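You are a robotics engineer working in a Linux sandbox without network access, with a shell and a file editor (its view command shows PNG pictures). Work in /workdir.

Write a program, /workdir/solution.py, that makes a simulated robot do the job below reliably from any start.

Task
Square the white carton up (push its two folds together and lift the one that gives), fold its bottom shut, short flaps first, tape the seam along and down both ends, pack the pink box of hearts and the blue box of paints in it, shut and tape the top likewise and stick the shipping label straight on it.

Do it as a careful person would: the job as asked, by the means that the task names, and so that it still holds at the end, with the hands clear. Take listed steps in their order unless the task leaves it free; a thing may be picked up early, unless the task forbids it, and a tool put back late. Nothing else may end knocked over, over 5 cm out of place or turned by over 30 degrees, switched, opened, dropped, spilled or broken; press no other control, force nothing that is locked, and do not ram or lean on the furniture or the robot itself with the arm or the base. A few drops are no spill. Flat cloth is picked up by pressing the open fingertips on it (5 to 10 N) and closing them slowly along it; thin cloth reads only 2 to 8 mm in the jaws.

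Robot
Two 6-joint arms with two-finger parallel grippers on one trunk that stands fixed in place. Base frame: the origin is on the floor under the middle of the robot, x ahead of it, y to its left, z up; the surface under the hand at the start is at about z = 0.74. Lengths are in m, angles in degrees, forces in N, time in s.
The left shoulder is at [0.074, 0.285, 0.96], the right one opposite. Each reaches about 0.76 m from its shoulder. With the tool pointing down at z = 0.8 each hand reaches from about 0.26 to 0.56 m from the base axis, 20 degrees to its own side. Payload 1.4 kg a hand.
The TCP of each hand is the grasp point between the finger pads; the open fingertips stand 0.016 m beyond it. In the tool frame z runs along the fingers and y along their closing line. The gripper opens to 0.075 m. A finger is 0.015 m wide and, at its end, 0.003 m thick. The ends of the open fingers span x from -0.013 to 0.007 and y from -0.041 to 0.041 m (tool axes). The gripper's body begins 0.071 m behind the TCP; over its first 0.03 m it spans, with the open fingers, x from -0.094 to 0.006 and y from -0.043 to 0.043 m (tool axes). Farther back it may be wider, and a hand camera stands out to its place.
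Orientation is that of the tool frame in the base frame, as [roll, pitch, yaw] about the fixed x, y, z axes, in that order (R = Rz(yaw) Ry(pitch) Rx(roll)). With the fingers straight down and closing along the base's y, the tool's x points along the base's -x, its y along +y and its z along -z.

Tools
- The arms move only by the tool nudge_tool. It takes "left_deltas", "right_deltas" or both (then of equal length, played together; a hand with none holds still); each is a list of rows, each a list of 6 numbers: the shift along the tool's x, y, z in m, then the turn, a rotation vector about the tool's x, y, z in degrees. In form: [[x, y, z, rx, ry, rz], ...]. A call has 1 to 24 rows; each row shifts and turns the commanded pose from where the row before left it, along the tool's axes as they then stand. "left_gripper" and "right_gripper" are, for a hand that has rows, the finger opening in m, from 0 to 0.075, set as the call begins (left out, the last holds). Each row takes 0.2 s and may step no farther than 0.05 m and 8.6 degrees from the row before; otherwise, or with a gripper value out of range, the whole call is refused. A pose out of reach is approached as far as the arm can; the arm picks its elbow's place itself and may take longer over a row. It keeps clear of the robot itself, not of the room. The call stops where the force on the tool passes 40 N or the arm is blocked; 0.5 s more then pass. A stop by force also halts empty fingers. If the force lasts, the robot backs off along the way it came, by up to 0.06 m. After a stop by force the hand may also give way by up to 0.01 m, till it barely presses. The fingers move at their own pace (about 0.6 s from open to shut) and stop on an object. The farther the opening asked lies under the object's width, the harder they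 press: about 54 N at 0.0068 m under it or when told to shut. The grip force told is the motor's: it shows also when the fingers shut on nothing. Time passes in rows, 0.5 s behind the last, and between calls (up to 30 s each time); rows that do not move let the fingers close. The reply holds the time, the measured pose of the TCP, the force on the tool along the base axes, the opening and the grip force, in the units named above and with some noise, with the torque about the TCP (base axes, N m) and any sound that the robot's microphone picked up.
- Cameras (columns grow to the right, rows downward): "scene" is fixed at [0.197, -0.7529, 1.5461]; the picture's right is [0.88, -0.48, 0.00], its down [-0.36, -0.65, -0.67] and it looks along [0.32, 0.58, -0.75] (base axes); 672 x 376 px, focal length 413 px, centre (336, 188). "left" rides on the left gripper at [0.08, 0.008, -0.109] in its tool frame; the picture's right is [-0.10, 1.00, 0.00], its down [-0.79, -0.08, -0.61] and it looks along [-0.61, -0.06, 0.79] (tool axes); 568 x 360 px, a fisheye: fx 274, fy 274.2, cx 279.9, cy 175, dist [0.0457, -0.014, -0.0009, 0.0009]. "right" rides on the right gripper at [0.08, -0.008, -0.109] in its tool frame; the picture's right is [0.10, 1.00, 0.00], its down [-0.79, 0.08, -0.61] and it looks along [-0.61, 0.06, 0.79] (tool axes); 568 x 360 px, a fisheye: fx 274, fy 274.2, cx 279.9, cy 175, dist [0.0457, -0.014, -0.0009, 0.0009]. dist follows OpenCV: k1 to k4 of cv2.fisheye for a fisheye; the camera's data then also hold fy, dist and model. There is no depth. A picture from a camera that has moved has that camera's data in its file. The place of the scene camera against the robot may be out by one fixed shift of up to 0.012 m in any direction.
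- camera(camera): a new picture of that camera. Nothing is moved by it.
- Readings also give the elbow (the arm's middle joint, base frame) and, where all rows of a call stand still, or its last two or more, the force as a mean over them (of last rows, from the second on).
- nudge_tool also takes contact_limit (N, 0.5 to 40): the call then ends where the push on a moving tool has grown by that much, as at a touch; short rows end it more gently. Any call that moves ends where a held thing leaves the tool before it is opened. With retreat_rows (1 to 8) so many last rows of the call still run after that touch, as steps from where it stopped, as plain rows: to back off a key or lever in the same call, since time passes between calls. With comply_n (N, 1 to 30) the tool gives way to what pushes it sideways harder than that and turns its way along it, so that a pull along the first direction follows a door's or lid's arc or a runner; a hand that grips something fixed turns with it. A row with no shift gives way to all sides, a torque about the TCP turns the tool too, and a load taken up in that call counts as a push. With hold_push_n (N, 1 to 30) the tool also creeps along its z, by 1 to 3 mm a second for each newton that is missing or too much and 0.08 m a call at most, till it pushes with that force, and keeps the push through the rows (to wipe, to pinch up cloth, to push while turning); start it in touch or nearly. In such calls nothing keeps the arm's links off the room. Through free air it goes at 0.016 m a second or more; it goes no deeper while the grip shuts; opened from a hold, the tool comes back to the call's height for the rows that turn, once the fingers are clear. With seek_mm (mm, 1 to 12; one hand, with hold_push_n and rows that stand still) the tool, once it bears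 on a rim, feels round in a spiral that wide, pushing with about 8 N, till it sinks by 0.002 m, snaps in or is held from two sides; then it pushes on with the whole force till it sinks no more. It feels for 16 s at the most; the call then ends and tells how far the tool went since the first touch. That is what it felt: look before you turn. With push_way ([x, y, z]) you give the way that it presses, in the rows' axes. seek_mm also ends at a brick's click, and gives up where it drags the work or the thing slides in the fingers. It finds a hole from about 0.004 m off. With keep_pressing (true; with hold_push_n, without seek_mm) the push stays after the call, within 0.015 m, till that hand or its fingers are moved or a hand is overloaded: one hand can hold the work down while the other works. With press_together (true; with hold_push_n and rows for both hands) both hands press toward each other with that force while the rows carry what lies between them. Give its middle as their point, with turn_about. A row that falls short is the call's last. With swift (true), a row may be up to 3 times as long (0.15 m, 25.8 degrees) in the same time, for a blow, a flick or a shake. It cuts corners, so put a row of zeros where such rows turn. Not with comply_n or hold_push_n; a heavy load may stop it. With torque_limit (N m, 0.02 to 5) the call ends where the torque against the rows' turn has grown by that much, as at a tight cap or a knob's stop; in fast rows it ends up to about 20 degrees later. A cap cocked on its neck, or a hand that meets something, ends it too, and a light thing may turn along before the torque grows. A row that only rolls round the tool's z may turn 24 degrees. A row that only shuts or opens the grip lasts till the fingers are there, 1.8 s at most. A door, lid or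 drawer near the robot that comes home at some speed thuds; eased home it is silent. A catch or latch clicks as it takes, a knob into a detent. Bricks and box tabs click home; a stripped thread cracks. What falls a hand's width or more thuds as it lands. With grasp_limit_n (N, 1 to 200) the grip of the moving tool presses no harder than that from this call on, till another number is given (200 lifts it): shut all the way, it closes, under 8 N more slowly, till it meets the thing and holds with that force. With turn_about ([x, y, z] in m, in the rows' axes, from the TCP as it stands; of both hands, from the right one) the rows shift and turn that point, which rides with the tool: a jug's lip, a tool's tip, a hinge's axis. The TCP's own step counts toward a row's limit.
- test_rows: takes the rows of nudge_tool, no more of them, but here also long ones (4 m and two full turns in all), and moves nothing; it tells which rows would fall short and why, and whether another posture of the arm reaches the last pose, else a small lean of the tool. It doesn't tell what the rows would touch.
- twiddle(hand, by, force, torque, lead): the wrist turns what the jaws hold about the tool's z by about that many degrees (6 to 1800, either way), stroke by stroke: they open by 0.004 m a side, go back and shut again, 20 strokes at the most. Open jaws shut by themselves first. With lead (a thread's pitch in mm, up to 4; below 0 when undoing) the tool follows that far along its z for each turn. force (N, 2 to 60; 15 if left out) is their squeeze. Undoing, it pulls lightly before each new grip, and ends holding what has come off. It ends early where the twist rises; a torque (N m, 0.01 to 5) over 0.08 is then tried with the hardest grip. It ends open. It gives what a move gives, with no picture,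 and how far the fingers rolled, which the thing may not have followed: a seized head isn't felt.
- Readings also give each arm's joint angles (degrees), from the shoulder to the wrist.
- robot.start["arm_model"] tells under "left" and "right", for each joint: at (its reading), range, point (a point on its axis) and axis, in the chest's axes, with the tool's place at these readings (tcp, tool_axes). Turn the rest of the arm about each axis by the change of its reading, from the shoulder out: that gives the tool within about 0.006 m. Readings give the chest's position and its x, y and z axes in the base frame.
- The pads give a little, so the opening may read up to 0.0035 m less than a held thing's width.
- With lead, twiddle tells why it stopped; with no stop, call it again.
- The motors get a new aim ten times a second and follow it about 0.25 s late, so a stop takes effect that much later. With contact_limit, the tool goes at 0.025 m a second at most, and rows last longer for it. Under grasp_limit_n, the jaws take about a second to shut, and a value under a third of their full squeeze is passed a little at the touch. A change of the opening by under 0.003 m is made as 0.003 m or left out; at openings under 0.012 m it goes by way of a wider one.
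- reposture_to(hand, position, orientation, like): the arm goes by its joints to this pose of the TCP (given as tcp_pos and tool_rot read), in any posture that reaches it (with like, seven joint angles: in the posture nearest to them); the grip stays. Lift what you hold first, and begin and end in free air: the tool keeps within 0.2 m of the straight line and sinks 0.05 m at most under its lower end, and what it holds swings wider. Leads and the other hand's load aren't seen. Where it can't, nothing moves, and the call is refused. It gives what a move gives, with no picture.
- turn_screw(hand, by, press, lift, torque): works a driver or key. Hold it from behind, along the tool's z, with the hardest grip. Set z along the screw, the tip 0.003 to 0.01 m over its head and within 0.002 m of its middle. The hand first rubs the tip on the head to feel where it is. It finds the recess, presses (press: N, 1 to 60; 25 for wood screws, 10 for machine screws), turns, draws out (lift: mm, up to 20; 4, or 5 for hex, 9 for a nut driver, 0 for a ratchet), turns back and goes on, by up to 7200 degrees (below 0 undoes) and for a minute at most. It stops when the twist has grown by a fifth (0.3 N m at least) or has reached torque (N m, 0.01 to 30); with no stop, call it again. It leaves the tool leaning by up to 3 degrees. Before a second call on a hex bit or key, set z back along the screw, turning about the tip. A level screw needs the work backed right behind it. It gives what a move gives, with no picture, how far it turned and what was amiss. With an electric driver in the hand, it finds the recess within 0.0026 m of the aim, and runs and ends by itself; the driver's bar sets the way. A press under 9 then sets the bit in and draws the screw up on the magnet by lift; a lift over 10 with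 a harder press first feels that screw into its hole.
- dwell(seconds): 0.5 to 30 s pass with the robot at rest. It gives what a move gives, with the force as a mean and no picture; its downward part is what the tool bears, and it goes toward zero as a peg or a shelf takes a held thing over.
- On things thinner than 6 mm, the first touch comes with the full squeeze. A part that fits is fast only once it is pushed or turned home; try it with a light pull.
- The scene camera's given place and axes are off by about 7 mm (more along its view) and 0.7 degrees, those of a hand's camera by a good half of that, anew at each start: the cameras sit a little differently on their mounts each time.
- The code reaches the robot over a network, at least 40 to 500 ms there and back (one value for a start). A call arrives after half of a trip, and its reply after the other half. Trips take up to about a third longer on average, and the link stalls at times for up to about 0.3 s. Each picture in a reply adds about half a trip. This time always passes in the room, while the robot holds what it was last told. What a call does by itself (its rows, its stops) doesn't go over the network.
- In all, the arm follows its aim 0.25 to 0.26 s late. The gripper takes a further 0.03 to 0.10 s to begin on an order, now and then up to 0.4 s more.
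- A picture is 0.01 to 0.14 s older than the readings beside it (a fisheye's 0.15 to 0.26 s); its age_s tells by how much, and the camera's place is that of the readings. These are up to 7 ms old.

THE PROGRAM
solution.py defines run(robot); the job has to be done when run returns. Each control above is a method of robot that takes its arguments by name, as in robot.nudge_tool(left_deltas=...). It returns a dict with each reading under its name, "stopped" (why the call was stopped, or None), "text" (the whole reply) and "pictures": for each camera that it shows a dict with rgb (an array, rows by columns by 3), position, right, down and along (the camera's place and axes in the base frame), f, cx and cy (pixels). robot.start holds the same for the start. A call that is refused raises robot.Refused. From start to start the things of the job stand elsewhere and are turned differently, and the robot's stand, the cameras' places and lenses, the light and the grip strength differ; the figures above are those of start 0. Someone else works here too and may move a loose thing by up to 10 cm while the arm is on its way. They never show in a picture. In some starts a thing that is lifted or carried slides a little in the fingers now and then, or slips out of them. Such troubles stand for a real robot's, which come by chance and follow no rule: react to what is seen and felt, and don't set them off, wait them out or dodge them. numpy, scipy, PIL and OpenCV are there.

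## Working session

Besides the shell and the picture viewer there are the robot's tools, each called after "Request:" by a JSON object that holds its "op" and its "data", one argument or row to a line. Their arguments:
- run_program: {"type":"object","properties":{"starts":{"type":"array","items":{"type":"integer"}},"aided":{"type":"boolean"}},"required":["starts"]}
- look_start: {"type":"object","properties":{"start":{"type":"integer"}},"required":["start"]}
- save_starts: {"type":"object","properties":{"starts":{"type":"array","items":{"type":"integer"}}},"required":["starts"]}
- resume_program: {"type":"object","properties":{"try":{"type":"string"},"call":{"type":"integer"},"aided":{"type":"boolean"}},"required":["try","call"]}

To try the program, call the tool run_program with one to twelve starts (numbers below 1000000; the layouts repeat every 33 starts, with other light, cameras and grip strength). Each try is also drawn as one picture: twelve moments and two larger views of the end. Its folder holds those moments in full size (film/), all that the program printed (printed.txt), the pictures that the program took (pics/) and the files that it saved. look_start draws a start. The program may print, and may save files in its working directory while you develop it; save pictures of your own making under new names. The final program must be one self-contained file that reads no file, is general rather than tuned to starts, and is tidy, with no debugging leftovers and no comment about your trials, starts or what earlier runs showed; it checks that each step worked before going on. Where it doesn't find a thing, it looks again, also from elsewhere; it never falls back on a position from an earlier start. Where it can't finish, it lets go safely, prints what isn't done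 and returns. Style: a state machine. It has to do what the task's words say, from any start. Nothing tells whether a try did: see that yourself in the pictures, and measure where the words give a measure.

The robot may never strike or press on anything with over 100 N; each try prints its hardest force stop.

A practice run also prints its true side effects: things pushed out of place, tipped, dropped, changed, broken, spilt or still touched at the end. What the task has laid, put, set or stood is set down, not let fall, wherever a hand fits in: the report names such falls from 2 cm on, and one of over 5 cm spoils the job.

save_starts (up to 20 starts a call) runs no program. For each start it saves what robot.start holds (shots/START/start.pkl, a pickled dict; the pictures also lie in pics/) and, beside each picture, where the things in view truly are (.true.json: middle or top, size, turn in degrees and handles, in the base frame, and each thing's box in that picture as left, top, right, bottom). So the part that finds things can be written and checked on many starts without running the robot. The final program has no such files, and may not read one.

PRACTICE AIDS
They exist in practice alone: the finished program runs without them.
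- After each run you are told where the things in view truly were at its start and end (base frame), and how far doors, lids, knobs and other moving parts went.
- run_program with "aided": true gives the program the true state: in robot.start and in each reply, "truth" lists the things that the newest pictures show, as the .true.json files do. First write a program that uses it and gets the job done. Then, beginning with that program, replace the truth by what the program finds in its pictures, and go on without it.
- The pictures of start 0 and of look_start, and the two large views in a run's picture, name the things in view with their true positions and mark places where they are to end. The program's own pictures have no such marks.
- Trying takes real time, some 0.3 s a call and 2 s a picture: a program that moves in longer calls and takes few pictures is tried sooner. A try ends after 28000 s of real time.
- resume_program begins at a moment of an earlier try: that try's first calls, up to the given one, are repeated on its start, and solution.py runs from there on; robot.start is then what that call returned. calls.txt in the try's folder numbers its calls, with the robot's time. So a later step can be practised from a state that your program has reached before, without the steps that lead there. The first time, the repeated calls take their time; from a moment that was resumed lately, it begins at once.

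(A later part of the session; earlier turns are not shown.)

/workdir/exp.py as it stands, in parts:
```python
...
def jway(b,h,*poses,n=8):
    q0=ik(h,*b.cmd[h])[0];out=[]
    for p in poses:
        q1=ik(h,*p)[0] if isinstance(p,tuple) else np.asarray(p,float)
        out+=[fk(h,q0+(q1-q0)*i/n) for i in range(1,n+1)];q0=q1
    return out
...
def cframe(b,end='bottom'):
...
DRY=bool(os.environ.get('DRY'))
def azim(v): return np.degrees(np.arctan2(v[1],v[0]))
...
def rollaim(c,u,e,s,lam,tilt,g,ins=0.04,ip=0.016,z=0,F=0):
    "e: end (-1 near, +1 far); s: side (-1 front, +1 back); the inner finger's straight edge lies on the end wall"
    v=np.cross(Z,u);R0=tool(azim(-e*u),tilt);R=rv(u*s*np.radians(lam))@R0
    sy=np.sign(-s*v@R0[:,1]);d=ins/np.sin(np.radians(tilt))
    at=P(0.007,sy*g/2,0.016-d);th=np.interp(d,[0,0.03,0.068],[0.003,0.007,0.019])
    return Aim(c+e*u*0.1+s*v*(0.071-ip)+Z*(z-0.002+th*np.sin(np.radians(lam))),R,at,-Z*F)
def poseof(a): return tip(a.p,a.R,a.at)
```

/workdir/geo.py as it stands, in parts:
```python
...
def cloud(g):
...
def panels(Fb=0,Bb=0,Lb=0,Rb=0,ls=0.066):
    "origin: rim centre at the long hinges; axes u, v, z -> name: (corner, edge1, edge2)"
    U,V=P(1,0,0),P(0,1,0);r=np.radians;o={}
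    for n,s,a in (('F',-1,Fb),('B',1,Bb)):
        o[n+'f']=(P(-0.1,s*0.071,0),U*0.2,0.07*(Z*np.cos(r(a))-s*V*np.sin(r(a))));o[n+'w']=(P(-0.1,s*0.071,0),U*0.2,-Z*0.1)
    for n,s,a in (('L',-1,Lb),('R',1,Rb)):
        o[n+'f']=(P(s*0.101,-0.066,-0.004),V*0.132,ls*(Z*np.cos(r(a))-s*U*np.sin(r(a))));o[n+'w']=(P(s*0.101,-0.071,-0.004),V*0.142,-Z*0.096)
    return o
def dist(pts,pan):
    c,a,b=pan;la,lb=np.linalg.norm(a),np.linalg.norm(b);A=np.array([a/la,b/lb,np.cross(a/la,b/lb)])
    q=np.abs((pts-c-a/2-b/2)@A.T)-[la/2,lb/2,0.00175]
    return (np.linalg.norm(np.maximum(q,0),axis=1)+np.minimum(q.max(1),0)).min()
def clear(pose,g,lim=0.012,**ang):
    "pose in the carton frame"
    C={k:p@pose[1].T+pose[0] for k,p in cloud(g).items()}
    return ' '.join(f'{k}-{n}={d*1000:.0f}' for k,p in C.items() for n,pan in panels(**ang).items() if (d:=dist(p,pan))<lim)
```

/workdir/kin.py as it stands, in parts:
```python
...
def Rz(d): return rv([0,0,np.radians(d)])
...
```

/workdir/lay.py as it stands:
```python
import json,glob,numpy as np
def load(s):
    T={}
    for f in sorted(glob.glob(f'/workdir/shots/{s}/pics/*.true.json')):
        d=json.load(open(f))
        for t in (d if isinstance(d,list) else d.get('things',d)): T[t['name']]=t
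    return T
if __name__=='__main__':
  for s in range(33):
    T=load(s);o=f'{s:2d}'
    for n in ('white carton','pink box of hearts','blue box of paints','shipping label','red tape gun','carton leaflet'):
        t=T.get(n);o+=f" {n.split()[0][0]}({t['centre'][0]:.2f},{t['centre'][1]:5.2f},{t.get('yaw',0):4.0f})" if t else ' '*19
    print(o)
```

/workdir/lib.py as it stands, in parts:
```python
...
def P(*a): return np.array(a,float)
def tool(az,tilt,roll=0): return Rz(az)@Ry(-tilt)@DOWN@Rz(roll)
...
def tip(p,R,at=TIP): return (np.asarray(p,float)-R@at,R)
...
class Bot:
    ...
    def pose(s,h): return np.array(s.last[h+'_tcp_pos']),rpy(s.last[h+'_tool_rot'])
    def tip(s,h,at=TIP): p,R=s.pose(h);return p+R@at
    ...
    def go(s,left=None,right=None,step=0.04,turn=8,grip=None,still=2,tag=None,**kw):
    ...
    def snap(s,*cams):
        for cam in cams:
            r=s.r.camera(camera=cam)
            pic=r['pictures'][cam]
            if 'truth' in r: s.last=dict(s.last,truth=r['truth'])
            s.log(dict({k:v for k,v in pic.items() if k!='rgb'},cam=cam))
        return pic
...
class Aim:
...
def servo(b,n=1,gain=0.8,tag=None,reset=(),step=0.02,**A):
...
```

Request:
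{"op": "resume_program", "data": {
  "try": "034_start18",
  "call": 72,
  "aided": true
}}

```text
start 18: the program ran to its end; ended at 185 s after 26 calls; force stops 0; side effects: none; picture: runs/038_start18/film.png
truly, at the start (base frame, m): white carton middle [0.378, -0.111, 0.742], turned -94.0 degrees; pink box of hearts middle [0.339, 0.121, 0.76], turned 117.0 degrees; white carton inside top [0.334, -0.108, 0.813], turned -94.0 degrees; blue box of paints middle [0.488, 0.243, 0.757], turned -82.0 degrees; shipping label middle [0.629, 0.124, 0.815], turned -79.0 degrees; white carton front bottom flap middle [0.292, -0.105, 0.742], turned to 0.0 degrees (shut 90.0, open 0.0); white carton left bottom flap middle [0.298, -0.076, 0.748], turned to 0.0 degrees (shut 90.0, open 0.0); white carton back bottom flap middle [0.283, -0.245, 0.751], turned to 0.0 degrees (shut 90.0, open 0.0); white carton left wall middle [0.38, -0.081, 0.748], turned to 2.0 degrees (shut 90.0, open 0.0); white carton back wall middle [0.37, -0.25, 0.751], turned to 178.0 degrees (shut 90.0, open 0.0); white carton right bottom flap middle [0.285, -0.275, 0.744], turned to -0.0 degrees (shut 90.0, open 0.0); white carton right wall middle [0.368, -0.281, 0.744], turned to 2.0 degrees (shut 90.0, open 0.0); white carton left top flap middle [0.463, -0.086, 0.748], turned to 0.0 degrees (shut 90.0, open 0.0); white carton front top flap middle [0.465, -0.116, 0.742], turned to 0.0 degrees (shut 90.0, open 0.0); white carton back top flap middle [0.456, -0.256, 0.751], turned to 0.0 degrees (shut 90.0, open 0.0); red tape gun middle [0.455, -0.464, 0.769], turned 21.0 degrees
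truly, at the end (base frame, m): white carton middle [0.321, -0.054, 0.861], turned -99.0 degrees; blue box of paints middle [0.488, 0.243, 0.757], turned -82.0 degrees; shipping label middle [0.63, 0.124, 0.815], turned -79.0 degrees; white carton right bottom flap middle [0.382, -0.132, 0.913], turned to 81.9 degrees (shut 90.0, open 0.0); white carton right wall middle [0.376, -0.167, 0.861], turned to 89.1 degrees (shut 90.0, open 0.0); white carton left bottom flap middle [0.401, 0.0, 0.915], turned to 79.3 degrees (shut 90.0, open 0.0); white carton back bottom flap middle [0.453, -0.076, 0.946], turned to 15.8 degrees (shut 90.0, open 0.0); white carton left wall middle [0.407, 0.035, 0.861], turned to 89.1 degrees (shut 90.0, open 0.0); white carton front bottom flap middle [0.328, -0.055, 0.947], turned to 11.7 degrees (shut 90.0, open 0.0); white carton back wall middle [0.462, -0.078, 0.861], turned to 90.9 degrees (shut 90.0, open 0.0); white carton right top flap middle [0.376, -0.167, 0.779], turned to -0.0 degrees (shut 90.0, open 0.0); white carton left top flap middle [0.407, 0.034, 0.779], turned to 1.2 degrees (shut 90.0, open 0.0); white carton back top flap middle [0.462, -0.078, 0.775], turned to -0.4 degrees (shut 90.0, open 0.0); white carton front top flap middle [0.321, -0.054, 0.775], turned to 1.2 degrees (shut 90.0, open 0.0); red tape gun middle [0.455, -0.464, 0.769], turned 21.0 degrees; carton leaflet middle [0.773, -0.241, 0.873], turned -100.0 degrees
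truly, parts that move: white carton front bottom flap turns from 90 (shut) to 0 (open) degrees: 0 at the start, -1.3 to 30.2 on the way, 11.7 at the end; white carton left bottom flap turns from 90 (shut) to 0 (open) degrees: 0 at the start, 0 to 114.1 on the way, 79.3 at the end; white carton back bottom flap turns from 90 (shut) to 0 (open) degrees: 0 at the start, -0.7 to 34.7 on the way, 15.8 at the end; white carton left wall turns from 90 (shut) to 0 (open) degrees: 2 at the start, 2 to 92.6 on the way, 89.1 at the end; white carton back wall turns from 90 (shut) to 0 (open) degrees: 178 at the start, 87.3 to 178 on the way, 90.9 at the end; white carton right bottom flap turns from 90 (shut) to 0 (open) degrees: -0 at the start, -0 to 112.2 on the way, 81.9 at the end; white carton right wall turns from 90 (shut) to 0 (open) degrees: 2 at the start, 2 to 92.6 on the way, 89.1 at the end; white carton left top flap turns from 90 (shut) to 0 (open) degrees: 0 at the start, 0 to 1.2 on the way, 1.2 at the end
#76 turned l[ 0.473 -0.055  0.948] F[-0.7  1.   1.5] BW=93 Lb=67 Rb=67 |[0.325, -0.053, 0.862] y-90 t88
#79 off l[0.407 0.148 1.014] F[-0.2 -0.8  0.3] BW=93 Lb=67 Rb=67 |[0.326, -0.053, 0.861] y-90 t90
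#82 pre l[0.328 0.063 0.973] F[ 0.7 -2.5 -0.8] r[ 0.47  -0.177  0.973] F[0.3 1.5 0.3] BW=93 Lb=67 Rb=67 |[0.326, -0.053, 0.861] y-90 t90
     err l[ 1.  1. -2.] 0d r[ 0. -1. -1.] 1d
#83 in l[0.325 0.001 0.96 ] F[ 1.2 -2.1 -0.8] r[ 0.467 -0.116  0.938] F[-0.   0.4  0.9] BW=93 Lb=67 Rb=67 |[0.326, -0.053, 0.861] y-90 t90
     err l[-2. -3. 12.] 2d r[-2.  1. -9.] 1d
#85 down l[0.32  0.001 0.896] F[ 0.8 -0.7 -2.7] r[ 0.469 -0.112  0.907] F[ 0.6  1.3 -4.1] BW=93 Lb=114 Rb=105 |[0.327, -0.053, 0.861] y-90 t90
     err l[-6.  3. -5.] 2d r[0. 0. 6.] 1d
#88 close l[0.327 0.001 0.894] F[ 0.   1.1 -2.4] r[ 0.464 -0.111  0.9  ] F[ 0.   0.5 -4.4] BW=93 Lb=114 Rb=112 Ft=2 |[0.322, -0.053, 0.861] y-90 t90
     err l[-5.  2. -6.] 1d r[-1.  1. -1.] 0d
#89 15 l[ 0.335 -0.002  0.899] F[-1.6  4.3  0.4] r[ 0.461 -0.112  0.903] F[ 2.1  2.2 -6. ] BW=91 Bb=3 Fb=2 Lb=112 Rb=110 Ft=2 |[0.323, -0.052, 0.861] y-93 t90
     err l[ 5. -0. -7.] 3d r[-5.  1. -4.] 4d
#90 30 l[ 0.334 -0.002  0.908] F[-1.2  3.8  0.1] r[ 0.463 -0.113  0.911] F[ 3.3  3.2 -5.9] BW=90 Bb=16 Fb=12 Lb=104 Rb=105 |[0.327, -0.051, 0.861] y-95 t90
     err l[ 6. -1. -5.] 3d r[-6. -0. -2.] 4d
#91 45 l[ 0.34  -0.003  0.916] F[-1.9  4.6  1.1] r[ 0.467 -0.114  0.919] F[ 3.8  3.8 -5.8] BW=88 Bb=26 Fb=22 Lb=97 Rb=96 |[0.329, -0.05, 0.861] y-98 t90
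     err l[12. -1. -2.] 5d r[-1. -1. -1.] 1d
#92 58 l[ 0.345 -0.003  0.923] F[-4.2  5.4  1.6] r[ 0.465 -0.114  0.924] F[ 4.9  4.4 -3.5] BW=88 Bb=34 Fb=30 Lb=91 Rb=89 |[0.331, -0.048, 0.861] y-100 t90
     err l[17. -2. -1.] 8d r[-3. -1. -0.] 3d
#93 68 l[ 0.354 -0.005  0.926] F[-7.3  8.4  7. ] r[ 0.469 -0.12   0.927] F[6.9 6.8 2. ] BW=87 Bb=35 Fb=30 Lb=91 Rb=89 Bt=3 Ft=-2 |[0.34, -0.047, 0.863] y-102 t90
     err l[27. -4.  1.] 17d r[-1. -6. -1.] 10d
#97 back l[0.322 0.001 0.935] F[-6.   2.1 -0.8] r[ 0.464 -0.099  0.932] F[ 3.5  0.7 -3.6] BW=90 Bb=22 Fb=24 Lb=87 Rb=89 Bt=-2 Ft=2 |[0.317, -0.042, 0.861] y-92 t90
     err l[-3.  2.  3.] 9d r[-4. 13.  2.] 9d
#98 out l[0.346 0.068 0.961] F[ 0.4  1.9 -0. ] r[ 0.446 -0.185  0.943] F[-2.8 -2.5  2.2] BW=91 Bb=16 Fb=12 Lb=79 Rb=82 |[0.321, -0.054, 0.861] y-99 t90
     err l[-3. -4.  5.] 1d r[ -2.   1. -11.] 2d
```

```bash
cd /workdir && ./lp 5 -c 3 -s 1.1
```

```text
(no output)
```

View /workdir/v/m.png

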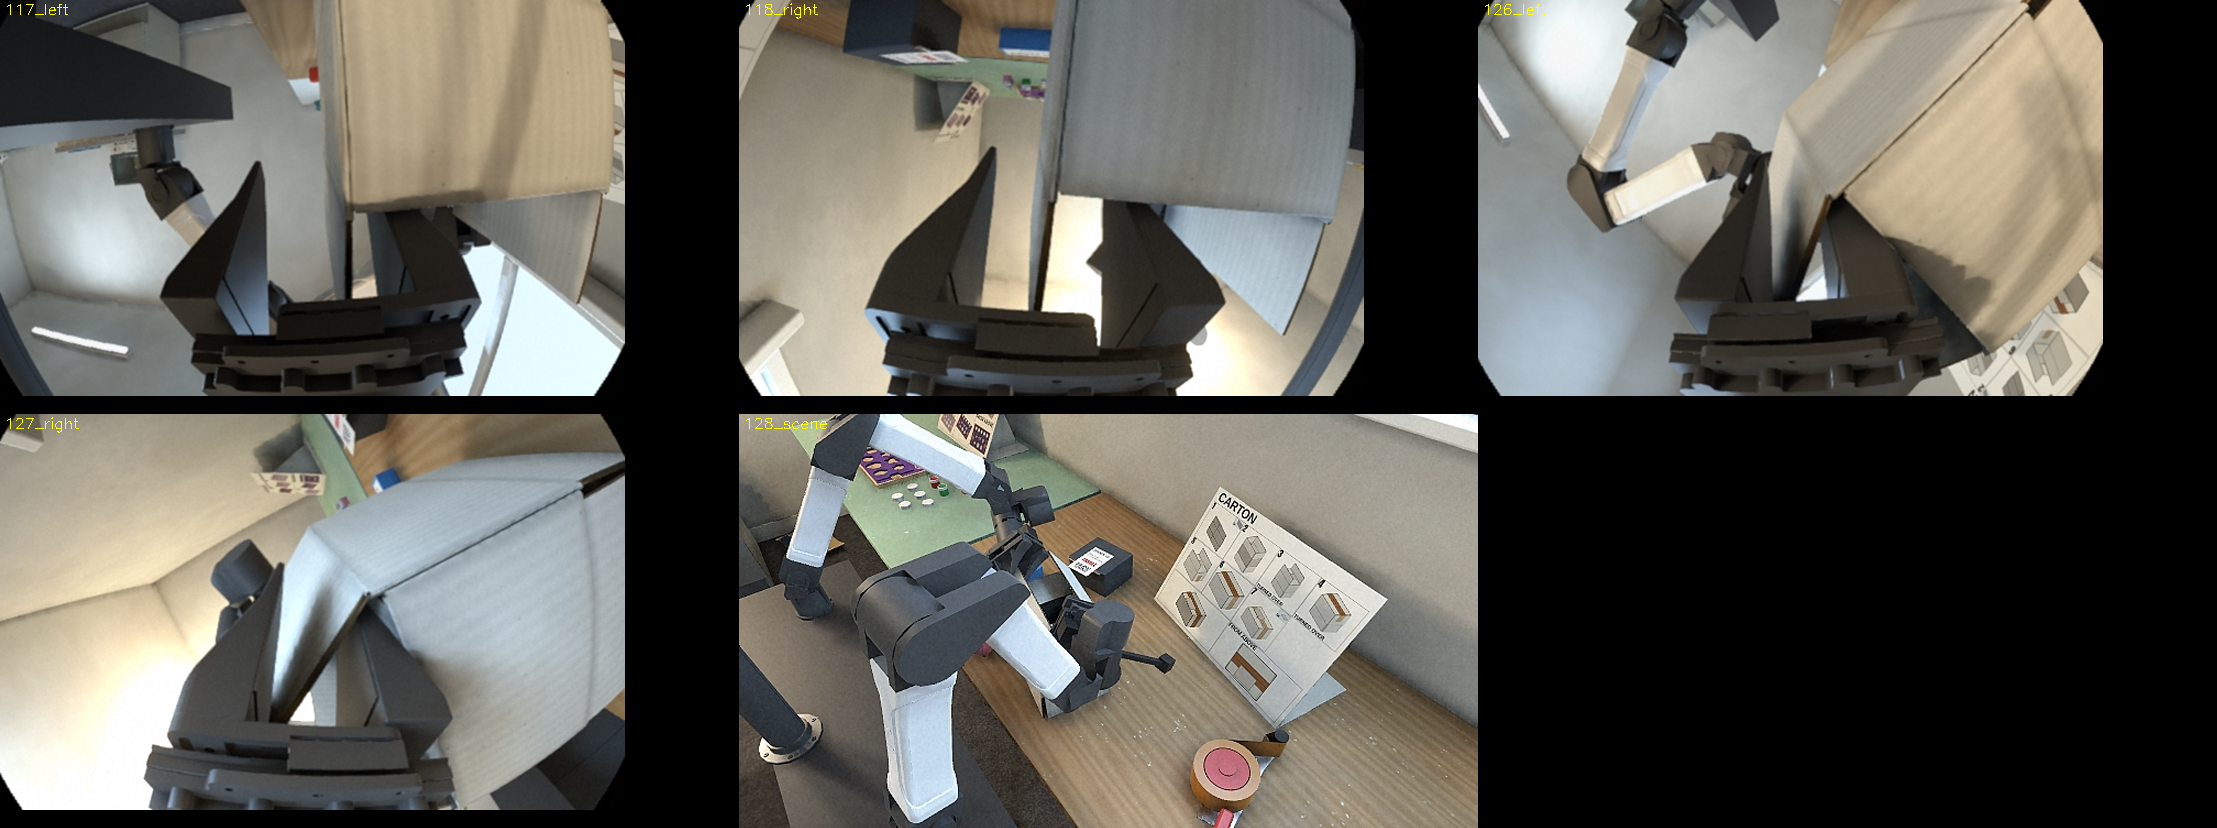

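```bash
cd /workdir && cat >> exp.py <<'E'
def rollaim2(c,u,e,s,lam,tilt,g,ins=0.04,ip=0.014,z=0,F=0,yaw=0):
    "as rollaim, but rolling about the fingers' own axis"
    v=np.cross(Z,u);R0=tool(azim(-e*u)+yaw*e*s,tilt);R=rv(R0[:,2]*-e*s*np.radians(lam))@R0
    sy=np.sign(-s*v@R0[:,1]);d=ins/np.sin(np.radians(tilt))
    at=P(0.007,sy*g/2,0.016-d);th=np.interp(d,[0,0.03,0.068],[0.003,0.007,0.019])
    return Aim(c+e*u*0.1+s*v*(0.071-ip)+Z*(z-0.002+th*np.sin(np.radians(lam))),R,at,-Z*F)
E
cat > t1.py <<'E'
from geo import *
from exp import *
U,V=P(1,0,0),P(0,1,0)
print('run 038:',clear(poseof(rollaim(P(0,0,0),U,-1,1,55,65,0.024,ip=0.008)),0.024,Bb=33,Fb=33,Lb=95,Rb=95,lim=0.01))
def flapangle(pose,g):
    C=cloud(g)['f+1']@pose[1].T+pose[0]
    for be in range(0,91):
        if dist(C,panels(Bb=be)['Bf'])>0 and be>=0:
            X=C[(abs(C[:,0])<0.1)];r=np.hypot(0.071-X[:,1],X[:,2]);X=X[r<0.07]
            if len(X)==0 or np.degrees(np.arctan2(0.071-X[:,1],X[:,2])).max()<be+0.5: return be
def shortangle(pose,g):
    C=cloud(g)['f-1']@pose[1].T+pose[0];X=C[(C[:,0]>-0.09)&(C[:,0]<-0.035)&(abs(C[:,1])<0.066)]
    return np.degrees(np.arctan2(X[:,0]+0.101,X[:,2]+0.002)).max() if len(X) else 0
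for tilt,ins,g,ip in ((72,0.035,0.022,0.012),(68,0.03,0.022,0.012),(72,0.035,0.018,0.010)):
  print(tilt,ins,g,ip)
  for lam in (0,30,50,70,90,105):
    po=poseof(rollaim2(P(0,0,0),U,-1,1,lam,tilt,g,ins,ip));be=flapangle(po,g);al=shortangle(po,g)
    print('  ',lam,be,round(al),clear(po,g,Bb=be,Fb=be,Lb=al,Rb=al,lim=0.012))
for z in (0.916,0.846):
   for phi in (-80,-90,-100):
    u=Rz(phi)[:,0]
    for x,y in ((0.39,-0.02),(0.39,-0.08),(0.45,-0.05)):
      print(z,phi,x,y,' '.join(f"{h[0]}{'FB'[s>0]}="+'/'.join('%.0f'%ik(h,*poseof(rollaim2(P(x,y,z),u,e,s,l,72,0.022)))[1] for l in (0,70,95)) for h,e in (('left',-1),('right',1)) for s in (-1,1)))
E
python3 t1.py
```

```text
run 038: f+1-Bf=-2 f-1-Ff=0 f-1-Bf=-2 f-1-Bw=-2 f-1-Lf=0 f-1-Lw=2 body-Ff=-1
72 0.035 0.022 0.012
   0 0 108 f+1-Bf=8 f+1-Bw=8 f+1-Lw=10 f-1-Bf=10 f-1-Bw=10 f-1-Lf=0 f-1-Lw=2
   30 20 103 f+1-Bf=1 f+1-Bw=6 f-1-Bf=9 f-1-Bw=10 f-1-Lf=0 f-1-Lw=2
   50 36 101 f+1-Bf=1 f+1-Bw=10 f-1-Bf=5 f-1-Bw=10 f-1-Lf=0 f-1-Lw=2
   70 50 99 f+1-Bf=0 f-1-Bf=1 f-1-Bw=10 f-1-Lf=0 f-1-Lw=2
   90 65 98 f+1-Bf=0 f-1-Bf=-1 f-1-Bw=10 f-1-Lf=0 f-1-Lw=2
   105 77 127 f+1-Ff=10 f+1-Bf=1 f-1-Bf=-2 f-1-Bw=8 f-1-Lf=-2 f-1-Lw=-2
68 0.03 0.022 0.012
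   0 0 111 f+1-Bf=8 f+1-Bw=8 f+1-Lw=10 f-1-Bf=10 f-1-Bw=10 f-1-Lf=0 f-1-Lw=2
   30 20 108 f+1-Bf=1 f+1-Bw=5 f-1-Bf=9 f-1-Bw=10 f-1-Lf=0 f-1-Lw=2
   50 36 105 f+1-Bf=0 f+1-Bw=7 f-1-Bf=6 f-1-Bw=10 f-1-Lf=0 f-1-Lw=2
   70 52 104 f+1-Bf=0 f-1-Bf=1 f-1-Bw=10 f-1-Lf=0 f-1-Lw=2
   90 66 103 f+1-Bf=0 f-1-Bf=-1 f-1-Bw=10 f-1-Lf=0 f-1-Lw=2
   105 77 128 f+1-Ff=12 f+1-Bf=0 f-1-Bf=-2 f-1-Bw=8 f-1-Lf=-2 f-1-Lw=-2
72 0.035 0.018 0.01
   0 0 108 f+1-Bf=6 f+1-Bw=6 f+1-Lw=8 f-1-Bf=8 f-1-Bw=8 f-1-Lf=0 f-1-Lw=2
   30 22 103 f+1-Bf=1 f+1-Bw=3 f-1-Bf=7 f-1-Bw=8 f-1-Lf=0 f-1-Lw=2
   50 38 101 f+1-Bf=0 f+1-Bw=7 f-1-Bf=3 f-1-Bw=8 f-1-Lf=0 f-1-Lw=2
   70 53 99 f+1-Bf=0 f+1-Bw=12 f-1-Bf=-1 f-1-Bw=8 f-1-Lf=0 f-1-Lw=2
   90 68 98 f+1-Bf=1 f-1-Bf=-2 f-1-Bw=8 f-1-Lf=0 f-1-Lw=2
   105 79 127 f+1-Ff=12 f+1-Bf=0 f-1-Bf=-2 f-1-Bw=6 f-1-Lf=-2 f-1-Lw=-2
0.916 -80 0.39 -0.02 lF=24/32/31 lB=28/17/-8 rF=16/16/16 rB=16/-45/-51
0.916 -80 0.39 -0.08 lF=30/38/37 lB=35/26/1 rF=-5/10/11 rB=3/-53/-25
0.916 -80 0.45 -0.05 lF=39/34/32 lB=30/19/-6 rF=9/13/12 rB=-5/-61/-35
0.916 -90 0.39 -0.02 lF=26/22/21 lB=21/-0/-26 rF=20/18/18 rB=18/-14/-42
0.916 -90 0.39 -0.08 lF=34/29/28 lB=26/14/-12 rF=16/16/16 rB=16/-45/-51
0.916 -90 0.45 -0.05 lF=26/23/23 lB=22/3/-23 rF=17/16/16 rB=16/-31/-58
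0.916 -100 0.39 -0.02 lF=17/17/16 lB=17/-27/-54 rF=22/26/25 rB=24/8/-18
0.916 -100 0.39 -0.08 lF=23/20/20 lB=20/-6/-32 rF=21/19/18 rB=18/-14/-42
0.916 -100 0.45 -0.05 lF=18/17/17 lB=15/-22/-49 rF=24/21/21 rB=20/-3/-29
0.846 -80 0.39 -0.02 lF=19/30/31 lB=28/17/-8 rF=16/16/16 rB=16/-45/-51
0.846 -80 0.39 -0.08 lF=27/35/32 lB=35/26/1 rF=-5/19/19 rB=4/-53/-25
0.846 -80 0.45 -0.05 lF=36/34/32 lB=30/19/-6 rF=9/17/17 rB=9/-61/-35
0.846 -90 0.39 -0.02 lF=26/22/21 lB=21/-0/-26 rF=20/18/18 rB=18/-14/-42
0.846 -90 0.39 -0.08 lF=33/29/28 lB=26/14/-12 rF=16/16/16 rB=16/-45/-51
0.846 -90 0.45 -0.05 lF=26/23/23 lB=22/3/-23 rF=17/16/16 rB=16/-31/-58
0.846 -100 0.39 -0.02 lF=17/17/16 lB=17/-27/-54 rF=17/26/25 rB=24/8/-18
0.846 -100 0.39 -0.08 lF=23/20/20 lB=20/-6/-32 rF=18/19/18 rB=18/-14/-42
0.846 -100 0.45 -0.05 lF=18/17/17 lB=17/-22/-49 rF=24/21/21 rB=20/-3/-29
```

```bash
cd /workdir
cat > solution.py <<'E'
import sys; sys.path.insert(0,'/workdir')
from exp import *
def run(robot):
    b=Bot(robot,('038_start18',79))
    st=[P(0.397,-0.053,0.916),-90]
    fr=lambda: cframe(b) if not DRY else (st[0],Rz(st[1])[:,0],Rz(st[1]+90)[:,0])
    c,u,v=fr()
    if u[1]>0: u=-u;v=-v
    H={'left':(-1,1),'right':(1,-1)};T=68
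    def A(lam,g,soft=False,ins=0.035,**k):
        o={h:rollaim2(c,u,*H[h],lam,T,g,ins=ins,yaw=-lam*0.15*(h=='left'),**k) for h in H}
        for a in o.values(): a.soft=[Z] if soft else []
        return o
    out=lambda a,d: Aim(a.p-a.R[:,2]*d,a.R,a.at)
    pre=A(0,0.05,ip=0.025,z=0.045)
    b.go(**{h:jway(b,h,poseof(out(pre[h],0.08))) for h in H},grip={h:0.05 for h in H})
    servo(b,2,**{h:out(pre[h],0.07) for h in H},tag='pre')
    servo(b,1,**A(0,0.05,ip=0.025,z=0.045))
    servo(b,1,**A(0,0.05,ip=0.025,F=4),gain=0.5)
    servo(b,2,**A(0,0.05,True,ip=0.025,F=8),tag='down',gain=0.5)
    servo(b,1,**A(0,0.022,True,F=8),grip={h:0.022 for h in H},tag='close',gain=0.5)
    for lam in (20,40,55,70,82):
        servo(b,1,**A(lam,0.022,True,F=8),tag=lam,gain=0.5)
    b.snap('left','right')
    servo(b,1,**A(65,0.036,True,F=4),grip={h:0.036 for h in H},tag='back',gain=0.5)
    servo(b,1,**{h:out(a,0.07) for h,a in A(65,0.036,z=0.005).items()},tag='out',reset=H)
    c,u,v=fr()
    if u[1]>0: u=-u;v=-v
    R=tool(azim(u),45);p=c-u*0.02
    b.go(right=jway(b,'right',tip(P(0.36,-0.32,1.0),tool(10,30))),left=jway(b,'left',tip(p-u*0.13+Z*0.085,R)))
    b.go(left=tip(p+Z*0.08,R),grip={'left':0.075})
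    servo(b,2,left=Aim(p+Z*0.07,R),tag='over',reset=H)
    for z,F in ((0.04,4),(0.025,8),(0.012,11),(0.003,14)): servo(b,1,left=Aim(p+Z*z,R,F=-Z*F),gain=0.5,tag=z)
    b.snap('left','scene')
E
python3 dry.py 2>&1 | tail -1
```

```text
dry ok
```

Request:
{"op": "resume_program", "data": {
  "try": "038_start18",
  "call": 79,
  "aided": true
}}

```text
start 18: the program ran to its end; ended at 199 s after 27 calls; force stops 0; side effects: ro carton is still touched; ro carton left bottom is still touched; ro carton front bottom is still touched; picture: runs/039_start18/film.png
truly, at the start (base frame, m): white carton middle [0.378, -0.111, 0.742], turned -94.0 degrees; pink box of hearts middle [0.339, 0.121, 0.76], turned 117.0 degrees; white carton inside top [0.334, -0.108, 0.813], turned -94.0 degrees; blue box of paints middle [0.488, 0.243, 0.757], turned -82.0 degrees; shipping label middle [0.629, 0.124, 0.815], turned -79.0 degrees; white carton front bottom flap middle [0.292, -0.105, 0.742], turned to 0.0 degrees (shut 90.0, open 0.0); white carton left bottom flap middle [0.298, -0.076, 0.748], turned to 0.0 degrees (shut 90.0, open 0.0); white carton back bottom flap middle [0.283, -0.245, 0.751], turned to 0.0 degrees (shut 90.0, open 0.0); white carton left wall middle [0.38, -0.081, 0.748], turned to 2.0 degrees (shut 90.0, open 0.0); white carton back wall middle [0.37, -0.25, 0.751], turned to 178.0 degrees (shut 90.0, open 0.0); white carton right bottom flap middle [0.285, -0.275, 0.744], turned to -0.0 degrees (shut 90.0, open 0.0); white carton right wall middle [0.368, -0.281, 0.744], turned to 2.0 degrees (shut 90.0, open 0.0); white carton left top flap middle [0.463, -0.086, 0.748], turned to 0.0 degrees (shut 90.0, open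 0.0); white carton front top flap middle [0.465, -0.116, 0.742], turned to 0.0 degrees (shut 90.0, open 0.0); white carton back top flap middle [0.456, -0.256, 0.751], turned to 0.0 degrees (shut 90.0, open 0.0); red tape gun middle [0.455, -0.464, 0.769], turned 21.0 degrees
truly, at the end (base frame, m): white carton middle [0.347, -0.028, 0.861], turned -80.0 degrees; pink box of hearts middle [0.339, 0.122, 0.76], turned 117.0 degrees; white carton inside top [0.417, -0.016, 0.906], turned -80.0 degrees; shipping label middle [0.63, 0.124, 0.815], turned -79.0 degrees; white carton left bottom flap middle [0.406, 0.05, 0.906], turned to 93.8 degrees (shut 90.0, open 0.0); white carton front bottom flap middle [0.362, -0.026, 0.944], turned to 25.3 degrees (shut 90.0, open 0.0); white carton left wall middle [0.4, 0.085, 0.861], turned to 89.8 degrees (shut 90.0, open 0.0); white carton back bottom flap middle [0.474, -0.006, 0.945], turned to 23.8 degrees (shut 90.0, open 0.0); white carton right bottom flap middle [0.429, -0.081, 0.913], turned to 82.8 degrees (shut 90.0, open 0.0); white carton back wall middle [0.488, -0.003, 0.861], turned to 90.2 degrees (shut 90.0, open 0.0); white carton front top flap middle [0.345, -0.029, 0.775], turned to -2.6 degrees (shut 90.0, open 0.0); white carton left top flap middle [0.4, 0.084, 0.779], turned to 1.2 degrees (shut 90.0, open 0.0); white carton right wall middle [0.436, -0.116, 0.861], turned to 89.8 degrees (shut 90.0, open 0.0); white carton right top flap middle [0.436, -0.116, 0.779], turned to -0.0 degrees (shut 90.0, open 0.0); red tape gun middle [0.455, -0.464, 0.769], turned 21.0 degrees; label feeder middle [0.662, 0.13, 0.777], turned -79.0 degrees
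truly, parts that move: white carton front bottom flap turns from 90 (shut) to 0 (open) degrees: 0 at the start, -1.4 to 51.8 on the way, 25.3 at the end; white carton left bottom flap turns from 90 (shut) to 0 (open) degrees: 0 at the start, 0 to 111.9 on the way, 93.8 at the end; white carton back bottom flap turns from 90 (shut) to 0 (open) degrees: 0 at the start, -0.9 to 53.7 on the way, 23.8 at the end; white carton left wall turns from 90 (shut) to 0 (open) degrees: 2 at the start, 2 to 90.1 on the way, 89.8 at the end; white carton back wall turns from 90 (shut) to 0 (open) degrees: 178 at the start, 89.9 to 178 on the way, 90.2 at the end; white carton right bottom flap turns from 90 (shut) to 0 (open) degrees: -0 at the start, -0 to 112.4 on the way, 82.8 at the end; white carton right wall turns from 90 (shut) to 0 (open) degrees: 2 at the start, 2 to 90.1 on the way, 89.8 at the end; white carton left top flap turns from 90 (shut) to 0 (open) degrees: 0 at the start, 0 to 1.2 on the way, 1.2 at the end
r[ 0.326 -0.119  0.904] F[-0.9  0.2 -4.8] BW=93 Lb=112 Rb=112 |[0.328, -0.053, 0.861] y-90 t90
     err l[-3.  1. -6.] 1d r[-1. -1. -1.] 1d
#87 close l[0.47  0.004 0.899] F[ 1.2 -0.8 -6.3] r[ 0.33  -0.118  0.904] F[-0.8  0.4 -5.5] BW=90 Lb=111 Rb=112 |[0.324, -0.053, 0.861] y-93 t90
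     err l[ 3. -0. -6.] 1d r[-0.  0. -1.] 1d
#88 20 l[0.47  0.001 0.905] F[ 2.1 -2.6 -8.6] r[ 0.333 -0.115  0.909] F[-1.3 -1.2 -5.4] BW=90 Bb=14 Fb=11 Lb=107 Rb=108 Bt=2 |[0.326, -0.053, 0.861] y-93 t90
     err l[ 5. -2. -7.] 3d r[-0.  3. -3.] 4d
#89 40 l[0.466 0.    0.91 ] F[ 1.3 -1.5 -8.4] r[ 0.338 -0.112  0.914] F[-0.8 -3.4 -5. ] BW=91 Bb=32 Fb=27 Lb=103 Rb=103 Bt=2 |[0.327, -0.052, 0.861] y-93 t90
     err l[ 5. -2. -7.] 1d r[-0.  5. -3.] 3d
#90 55 l[0.464 0.005 0.915] F[ 1.8 -3.2 -8.4] r[ 0.336 -0.11   0.916] F[ 0.9 -5.1 -4.9] BW=92 Bb=31 Fb=38 Lb=93 Rb=100 Bt=-2 Ft=8 |[0.321, -0.053, 0.861] y-88 t90
     err l[ 4.  3. -3.] 2d r[-6.  6. -2.] 2d
#91 70 l[0.459 0.006 0.91 ] F[-0.7 -1.  -7.3] r[ 0.344 -0.113  0.917] F[ 0.7 -5.3 -5.2] BW=92 Bb=47 Fb=46 Lb=99 Rb=98 Ft=3 |[0.323, -0.057, 0.861] y-86 t90
     err l[ 2.  3. -6.] 2d r[-2.  3. -1.] 2d
#92 82 l[0.458 0.005 0.91 ] F[-1.1 -0.4 -5.5] r[ 0.348 -0.113  0.916] F[ 0.7 -8.7 -3. ] BW=92 Bb=54 Fb=52 Lb=101 Rb=100 Ft=3 |[0.323, -0.057, 0.861] y-86 t90
     err l[ 1.  3. -6.] 3d r[-0.  4. -1.] 5d
#95 back l[0.463 0.002 0.919] F[-3.9  2.  -3. ] r[ 0.346 -0.114  0.924] F[ 0.5 -2.9 -5. ] BW=92 Bb=37 Fb=39 Lb=98 Rb=98 Bt=2 Ft=2 |[0.324, -0.058, 0.861] y-86 t90
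     err l[ 3.  2. -4.] 7d r[ 1.  0. -0.] 7d
#96 out l[0.45  0.064 0.946] F[-2.3  2.7  2.3] r[ 0.342 -0.176  0.957] F[-0.8 -1.9  0.7] BW=90 Bb=24 Fb=24 Lb=83 Rb=83 |[0.332, -0.033, 0.861] y-79 t90
     err l[-1. -0. -8.] 1d r[-1.  3.  3.] 1d
#100 over l[ 0.397 -0.002  0.984] F[ 1.1  0.2 -0.3] BW=90 Bb=24 Fb=24 Lb=83 Rb=83 |[0.332, -0.033, 0.861] y-79 t90
     err l[-2. -3.  2.] 1d
#101 0.04 l[0.385 0.008 0.938] F[ 2.1 -0.2 -2.5] BW=90 Bb=24 Fb=24 Lb=83 Rb=83 Bt=2 |[0.337, -0.031, 0.861] y-80 t90
     err l[-13.   7. -14.] 4d
#102 0.025 l[0.382 0.012 0.917] F[ 2.6 -0.4 -4.3] BW=90 Bb=24 Fb=24 Lb=88 Rb=83 Bt=3 |[0.342, -0.029, 0.861] y-80 t90
     err l[-17.  11. -20.] 6d
#103 0.012 l[0.383 0.012 0.909] F[ 3.6 -1.7 -7.8] BW=90 Bb=24 Fb=25 Lb=94 Rb=83 Bt=2 Ft=-2 |[0.346, -0.028, 0.861] y-80 t90
     err l[-16.  11. -15.] 5d
#104 0.003 l[0.384 0.011 0.91 ] F[  5.7  -5.1 -14.7] BW=90 Bb=24 Fb=25 Lb=94 Rb=83 Bt=3 Ft=-2 |[0.347, -0.028, 0.861] y-80 t90
     err l[-14.  10.  -5.] 5d
```

```bash
cd /workdir
cat > solution.py <<'E'
import sys; sys.path.insert(0,'/workdir')
from exp import *
def run(robot):
    b=Bot(robot,('039_start18',92))
    c,u,v=P(0.397,-0.053,0.914),P(0,-1,0),P(1,0,0)
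    H={'left':(-1,1),'right':(1,-1)};T=68
    def A(lam,g,soft=False,ins=0.035,**k):
        o={h:rollaim2(c,u,*H[h],lam,T,g,ins=ins,yaw=-lam*0.15*(h=='left'),**k) for h in H}
        for a in o.values(): a.soft=[Z] if soft else []
        return o
    out=lambda a,d: Aim(a.p-a.R[:,2]*d,a.R,a.at)
    hold=A(82,0.022,True,F=8)['right']
    servo(b,1,left=A(45,0.03,True,F=5)['left'],right=hold,grip={'left':0.03},gain=0.5,reset=['left'],tag='unroll')
    servo(b,1,left=A(10,0.05,ip=0.03,z=0.005)['left'],right=hold,grip={'left':0.05},gain=0.5,tag='unroll')
    R=tool(-90,60)
    servo(b,1,left=Aim(c-u*0.06+v*0.04+Z*0.058,R),right=hold,grip={'left':0.075},tag='up',reset=['left'])
    if not DRY: c2,u2,v2=cframe(b)
    else: c2,u2,v2=c,u,v
    if u2[1]>0: u2=-u2;v2=-v2
    R=tool(azim(u2),55);p=c2-u2*0.03
    servo(b,2,left=Aim(p+Z*0.056,R),right=hold,tag='over')
    for z,F in ((0.04,2),(0.028,4)): servo(b,1,left=Aim(p+Z*z,R,F=-Z*F),right=hold,tag=z)
    b.snap('left')
    L=Aim(p+Z*0.028,R,F=-Z*5)
    servo(b,1,left=L,right=A(82,0.034,True,F=2)['right'],grip={'right':0.034},tag='ropen',reset=['right'])
    servo(b,1,left=L,right=out(A(82,0.034,z=0.003)['right'],0.06),tag='rout',reset=['right'])
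    for z,F in ((0.016,8),(0.006,11),(0.002,14)): servo(b,1,left=Aim(p+Z*z,R,F=-Z*F),grip={'left':0.06},tag=z)
    servo(b,2,left=Aim(p,R,F=-Z*15,soft=[Z]),tag='hold')
    b.go(right=jway(b,'right',tip(P(0.36,-0.32,1.0),tool(10,30))))
    b.snap('left','scene')
E
python3 dry.py 2>&1 | tail -1; grep -n "#92" runs/039_start18/printed.txt | cut -c1-40; sed -n 90,95p runs/039_start18/calls.txt | cut -c1-100
```

```text
dry ok
15:#92 82 l[0.458 0.005 0.91 ] F[-1.1 -0
90 176.8 s nudge_tool
91 178.7 s nudge_tool
92 180.1 s nudge_tool
93 180.4 s camera
94 180.8 s camera
95 182.3 s nudge_tool
```

Request:
{"op": "resume_program", "data": {
  "try": "039_start18",
  "call": 92,
  "aided": true
}}

```text
start 18: the program ran to its end; ended at 206 s after 18 calls; force stops 0; side effects: ro carton back bottom is still touched; ro carton front bottom is still touched; picture: runs/040_start18/film.png
truly, at the start (base frame, m): white carton middle [0.378, -0.111, 0.742], turned -94.0 degrees; pink box of hearts middle [0.339, 0.121, 0.76], turned 117.0 degrees; white carton inside top [0.334, -0.108, 0.813], turned -94.0 degrees; blue box of paints middle [0.488, 0.243, 0.757], turned -82.0 degrees; shipping label middle [0.629, 0.124, 0.815], turned -79.0 degrees; white carton front bottom flap middle [0.292, -0.105, 0.742], turned to 0.0 degrees (shut 90.0, open 0.0); white carton left bottom flap middle [0.298, -0.076, 0.748], turned to 0.0 degrees (shut 90.0, open 0.0); white carton back bottom flap middle [0.283, -0.245, 0.751], turned to 0.0 degrees (shut 90.0, open 0.0); white carton left wall middle [0.38, -0.081, 0.748], turned to 2.0 degrees (shut 90.0, open 0.0); white carton back wall middle [0.37, -0.25, 0.751], turned to 178.0 degrees (shut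 90.0, open 0.0); white carton right bottom flap middle [0.285, -0.275, 0.744], turned to -0.0 degrees (shut 90.0, open 0.0); white carton right wall middle [0.368, -0.281, 0.744], turned to 2.0 degrees (shut 90.0, open 0.0); white carton left top flap middle [0.463, -0.086, 0.748], turned to 0.0 degrees (shut 90.0, open 0.0); white carton front top flap middle [0.465, -0.116, 0.742], turned to 0.0 degrees (shut 90.0, open 0.0); white carton back top flap middle [0.456, -0.256, 0.751], turned to 0.0 degrees (shut 90.0, open 0.0); red tape gun middle [0.455, -0.464, 0.769], turned 21.0 degrees
truly, at the end (base frame, m): white carton middle [0.322, -0.06, 0.861], turned -87.0 degrees; pink box of hearts middle [0.339, 0.122, 0.76], turned 117.0 degrees; white carton inside top [0.394, -0.056, 0.906], turned -87.0 degrees; shipping label middle [0.63, 0.124, 0.815], turned -79.0 degrees; white carton left bottom flap middle [0.389, 0.008, 0.908], turned to 90.0 degrees (shut 90.0, open 0.0); white carton back bottom flap middle [0.43, -0.058, 0.912], turned to 90.3 degrees (shut 90.0, open 0.0); white carton front bottom flap middle [0.358, -0.058, 0.912], turned to 90.3 degrees (shut 90.0, open 0.0); white carton left wall middle [0.388, 0.044, 0.861], turned to 88.2 degrees (shut 90.0, open 0.0); white carton back wall middle [0.466, -0.056, 0.861], turned to 91.8 degrees (shut 90.0, open 0.0); white carton right bottom flap middle [0.399, -0.124, 0.908], turned to 90.0 degrees (shut 90.0, open 0.0); white carton right wall middle [0.4, -0.16, 0.861], turned to 88.2 degrees (shut 90.0, open 0.0); white carton left top flap middle [0.389, 0.043, 0.779], turned to 1.1 degrees (shut 90.0, open 0.0); white carton back top flap middle [0.466, -0.056, 0.775], turned to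 0.7 degrees (shut 90.0, open 0.0); white carton front top flap middle [0.323, -0.06, 0.775], turned to 1.3 degrees (shut 90.0, open 0.0); white carton right top flap middle [0.4, -0.16, 0.779], turned to -0.0 degrees (shut 90.0, open 0.0); red tape gun middle [0.455, -0.464, 0.769], turned 21.0 degrees
truly, parts that move: white carton front bottom flap turns from 90 (shut) to 0 (open) degrees: 0 at the start, -1.4 to 90.3 on the way, 90.3 at the end; white carton left bottom flap turns from 90 (shut) to 0 (open) degrees: 0 at the start, 0 to 111.9 on the way, 90 at the end; white carton back bottom flap turns from 90 (shut) to 0 (open) degrees: 0 at the start, -0.9 to 90.3 on the way, 90.3 at the end; white carton left wall turns from 90 (shut) to 0 (open) degrees: 2 at the start, 2 to 90.1 on the way, 88.2 at the end; white carton back wall turns from 90 (shut) to 0 (open) degrees: 178 at the start, 89.9 to 178 on the way, 91.8 at the end; white carton right bottom flap turns from 90 (shut) to 0 (open) degrees: -0 at the start, -0 to 112.4 on the way, 90 at the end; white carton right wall turns from 90 (shut) to 0 (open) degrees: 2 at the start, 2 to 90.1 on the way, 88.2 at the end; white carton left top flap turns from 90 (shut) to 0 (open) degrees: 0 at the start, 0 to 1.2 on the way, 1.1 at the end
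#93 unroll l[0.473 0.009 0.915] F[-5.9  4.7 -0.9] r[ 0.352 -0.113  0.916] F[ 0.6 -5.2 -4.4] BW=92 Bb=24 Fb=52 Lb=99 Rb=101 |[0.327, -0.056, 0.862] y-86 t90
     err l[10.  2. -6.] 5d r[ 5.  0. -3.] 5d
#94 unroll l[0.456 0.005 0.926] F[-1.3  2.3  2.1] r[ 0.356 -0.112  0.918] F[-1.2 -5.9 -4.8] BW=92 Bb=24 Fb=52 Lb=89 Rb=100 |[0.331, -0.056, 0.863] y-86 t91
     err l[-5. -1.  8.] 1d r[ 8.  1. -2.] 4d
#95 up l[0.438 0.007 0.965] F[-0.3 -0.  -1.4] r[ 0.356 -0.113  0.918] F[-2.6 -6.7 -4.7] BW=92 Bb=24 Fb=52 Lb=88 Rb=100 |[0.331, -0.056, 0.863] y-87 t91
     err l[ 1. -0. -7.] 1d r[ 8.  1. -1.] 3d
#97 over l[ 0.409 -0.024  0.974] F[-0.8 -1.2 -0.8] r[ 0.353 -0.114  0.918] F[-5.  -7.6 -4.5] BW=92 Bb=30 Fb=53 Lb=88 Rb=101 |[0.329, -0.057, 0.864] y-87 t91
     err l[6. 0. 5.] 1d r[ 5. -1. -1.] 2d
#98 0.04 l[ 0.405 -0.025  0.958] F[-2.   0.5 -1.6] r[ 0.352 -0.114  0.918] F[-5.3 -7.2 -4.5] BW=92 Bb=39 Fb=53 Lb=88 Rb=103 |[0.328, -0.057, 0.863] y-87 t91
     err l[ 3. -1.  5.] 2d r[ 3. -1. -1.] 1d
#99 0.028 l[ 0.403 -0.024  0.952] F[-2.1  0.4 -3. ] r[ 0.349 -0.114  0.916] F[-5.7 -7.1 -4.4] BW=92 Bb=41 Fb=55 Lb=88 Rb=110 |[0.326, -0.057, 0.862] y-87 t90
     err l[ 1.  0. 11.] 2d r[ 1. -1. -2.] 1d
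#101 ropen l[ 0.402 -0.025  0.949] F[-1.7 -0.3 -5.1] r[ 0.346 -0.111  0.923] F[ 1.9  2.5 -3.6] BW=92 Bb=40 Fb=51 Lb=88 Rb=98 Ft=4 |[0.321, -0.058, 0.861] y-87 t90
     err l[-1. -0.  8.] 1d r[-3.  0. -1.] 3d
#102 rout l[ 0.401 -0.027  0.948] F[-1.1 -0.7 -6.8] r[ 0.345 -0.163  0.954] F[-0.9 -2.7  0.6] BW=92 Bb=42 Fb=52 Lb=88 Rb=88 Ft=3 |[0.32, -0.06, 0.861] y-87 t90
     err l[-1. -3.  7.] 1d r[-3.  4.  4.] 1d
#103 0.016 l[ 0.403 -0.028  0.935] F[ -0.5  -1.4 -11. ] BW=92 Bb=59 Fb=67 Lb=89 Rb=88 Ft=2 |[0.321, -0.06, 0.861] y-87 t90
     err l[ 0. -3.  6.] 1d
#104 0.006 l[ 0.398 -0.026  0.913] F[ -0.5  -0.6 -14.4] BW=92 Bb=90 Fb=89 Lb=90 Rb=90 |[0.322, -0.06, 0.861] y-87 t90
     err l[-5. -2. -6.] 1d
#105 0.002 l[ 0.398 -0.026  0.912] F[ -0.1  -0.5 -17.7] BW=92 Bb=90 Fb=90 Lb=90 Rb=90 |[0.322, -0.06, 0.861] y-87 t90
     err l[-4. -1. -3.] 1d
#107 hold l[ 0.401 -0.025  0.911] F[  0.8  -0.9 -19.6] BW=92 Bb=90 Fb=90 Lb=90 Rb=90 |[0.322, -0.06, 0.861] y-87 t90
     err l[-1. -1. -2.] 1d
```

```bash
cd /workdir
cat runs/021_start18/solution.py; cat runs/021_start18/printed.txt | cut -c1-200; tail -3 runs/040_start18/calls.txt; ls runs/021_start18/pics runs/022_start18/pics runs/020_start18/pics | head -40
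```

```text
import sys; sys.path.insert(0,'/workdir')
from exp import *
def run(robot):
    b=Bot(robot)
    G=Rz(21);H=P(0.373,-0.513,0.769);R=grasp_rev(G,20)
    H=H+0.01*G[:,0]-0.004*Z
    b.go(right=jway(b,'right',(H+Z*0.1,R)),grip={'right':0.06})
    b.go(left=tip(P(0.385,-0.045,0.80),tool(-80,32)))
    b.go(left=loaded('left',tip(P(0.385,-0.045,0.75),tool(-80,32)),-Z*8),step=0.015,tag='L')
    b.go(right=(H+Z*0.04,R));b.fix(right=(H+Z*0.04,R),n=1)
    b.snap('right')
    p,Rc=b.cmd['right']
    b.go(right=(p-Z*0.037,Rc),step=0.015,tag='down')
    print(b.grip(right=0.0,tag='grip'),b.pose('right')[0],gun(b))
    b.snap('right')
    b.go(right=(p+Z*0.08,Rc),step=0.02,tag='lift');print(b.pose('right')[0],gun(b),b.force('right'))
    b.snap('right','scene')
    d=P(-0.26,0.966,0)
    def at(p,gam): 
        G=gunframe(d,gam);return (p-0.19*G[:,0],grasp_rev(G,20))
    b.go(right=jway(b,'right',at(P(0.42,-0.30,0.86),5),n=10),tag='over')
    b.snap('right','scene','left');print(b.pose('right'),gun(b),b.force('right'))
    b.go(right=at(P(0.40,-0.29,0.80),5),tag='over')
    b.snap('scene','left');print(b.pose('right'),gun(b),b.force('right'))
#4 L l[ 0.37  -0.025  0.748] F[  2.1  -4.2 -12.3] BW=178 |[0.378, -0.111, 0.742] y-94 t0
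#8 down r[ 0.387 -0.511  0.752] F[ 0.7 -0.2  0.3] BW=178 |[0.379, -0.111, 0.742] y-94 t0
#9 grip r[ 0.387 -0.51   0.752] F[ 0.6 -0.2  0.2] BW=178 |[0.379, -0.111, 0.742] y-94 t0
[0.0218] [ 0.3844 -0.5111  0.7685] ([0.455, -0.464, 0.769], 21.0, 0, [[0.374, -0.514, 0.769]])
#11 lift r[ 0.365 -0.499  0.835] F[-1.  -0.2  9.1] BW=178 |[0.379, -0.112, 0.742] y-94 t0
[ 0.364  -0.5001  0.8512] ([0.434, -0.454, 0.844], 21.0, 7, [[0.353, -0.503, 0.851]]) [ 0.2  0.3 -6.3]
#15 over r[ 0.42  -0.284  1.011] F[4.8 1.2 1.2] BW=178 |[0.379, -0.112, 0.742] y-94 t0
(array([ 0.4046, -0.2879,  1.0157]), array([[-0.4436, -0.2439,  0.8624],
       [-0.139 ,  0.9693,  0.2026],
       [-0.8854, -0.03  , -0.4639]])) ([0.401, -0.31, 0.932], -145.0, 86, [[0.403, -0.288, 1.024]]) [ 2.7 -0.5 -2.7]
#19 over r[ 0.412 -0.268  0.988] F[ 6.4  0.4 -2.8] BW=178 |[0.379, -0.112, 0.742] y-94 t0
(array([ 0.3966, -0.2718,  0.9908]), array([[-0.3218, -0.2675,  0.9082],
       [-0.1501,  0.9615,  0.23  ],
       [-0.9348, -0.0623, -0.3496]])) ([0.405, -0.292, 0.909], -35.0, 93, [[0.394, -0.271, 1.001]]) [ 1.6 -0.9  2.6]
108 205.4 s nudge_tool
109 205.7 s camera
110 206.1 s camera
runs/020_start18/pics:
067_right.json
067_right.png
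069_scene.json
069_scene.png
086_right.json
086_right.png
087_scene.json
087_scene.png

runs/021_start18/pics:
000_left.json
000_left.png
000_right.json
000_right.png
000_scene.json
000_scene.png
009_right.json
009_right.png
013_right.json
013_right.png
015_right.json
015_right.png
016_scene.json
016_scene.png
020_right.json
020_right.png
021_scene.json
021_scene.png
022_left.json
022_left.png
024_scene.json
024_scene.png
025_left.json
025_left.png

runs/022_start18/pics:
027_left.json
027_left.png
034_scene.json
```

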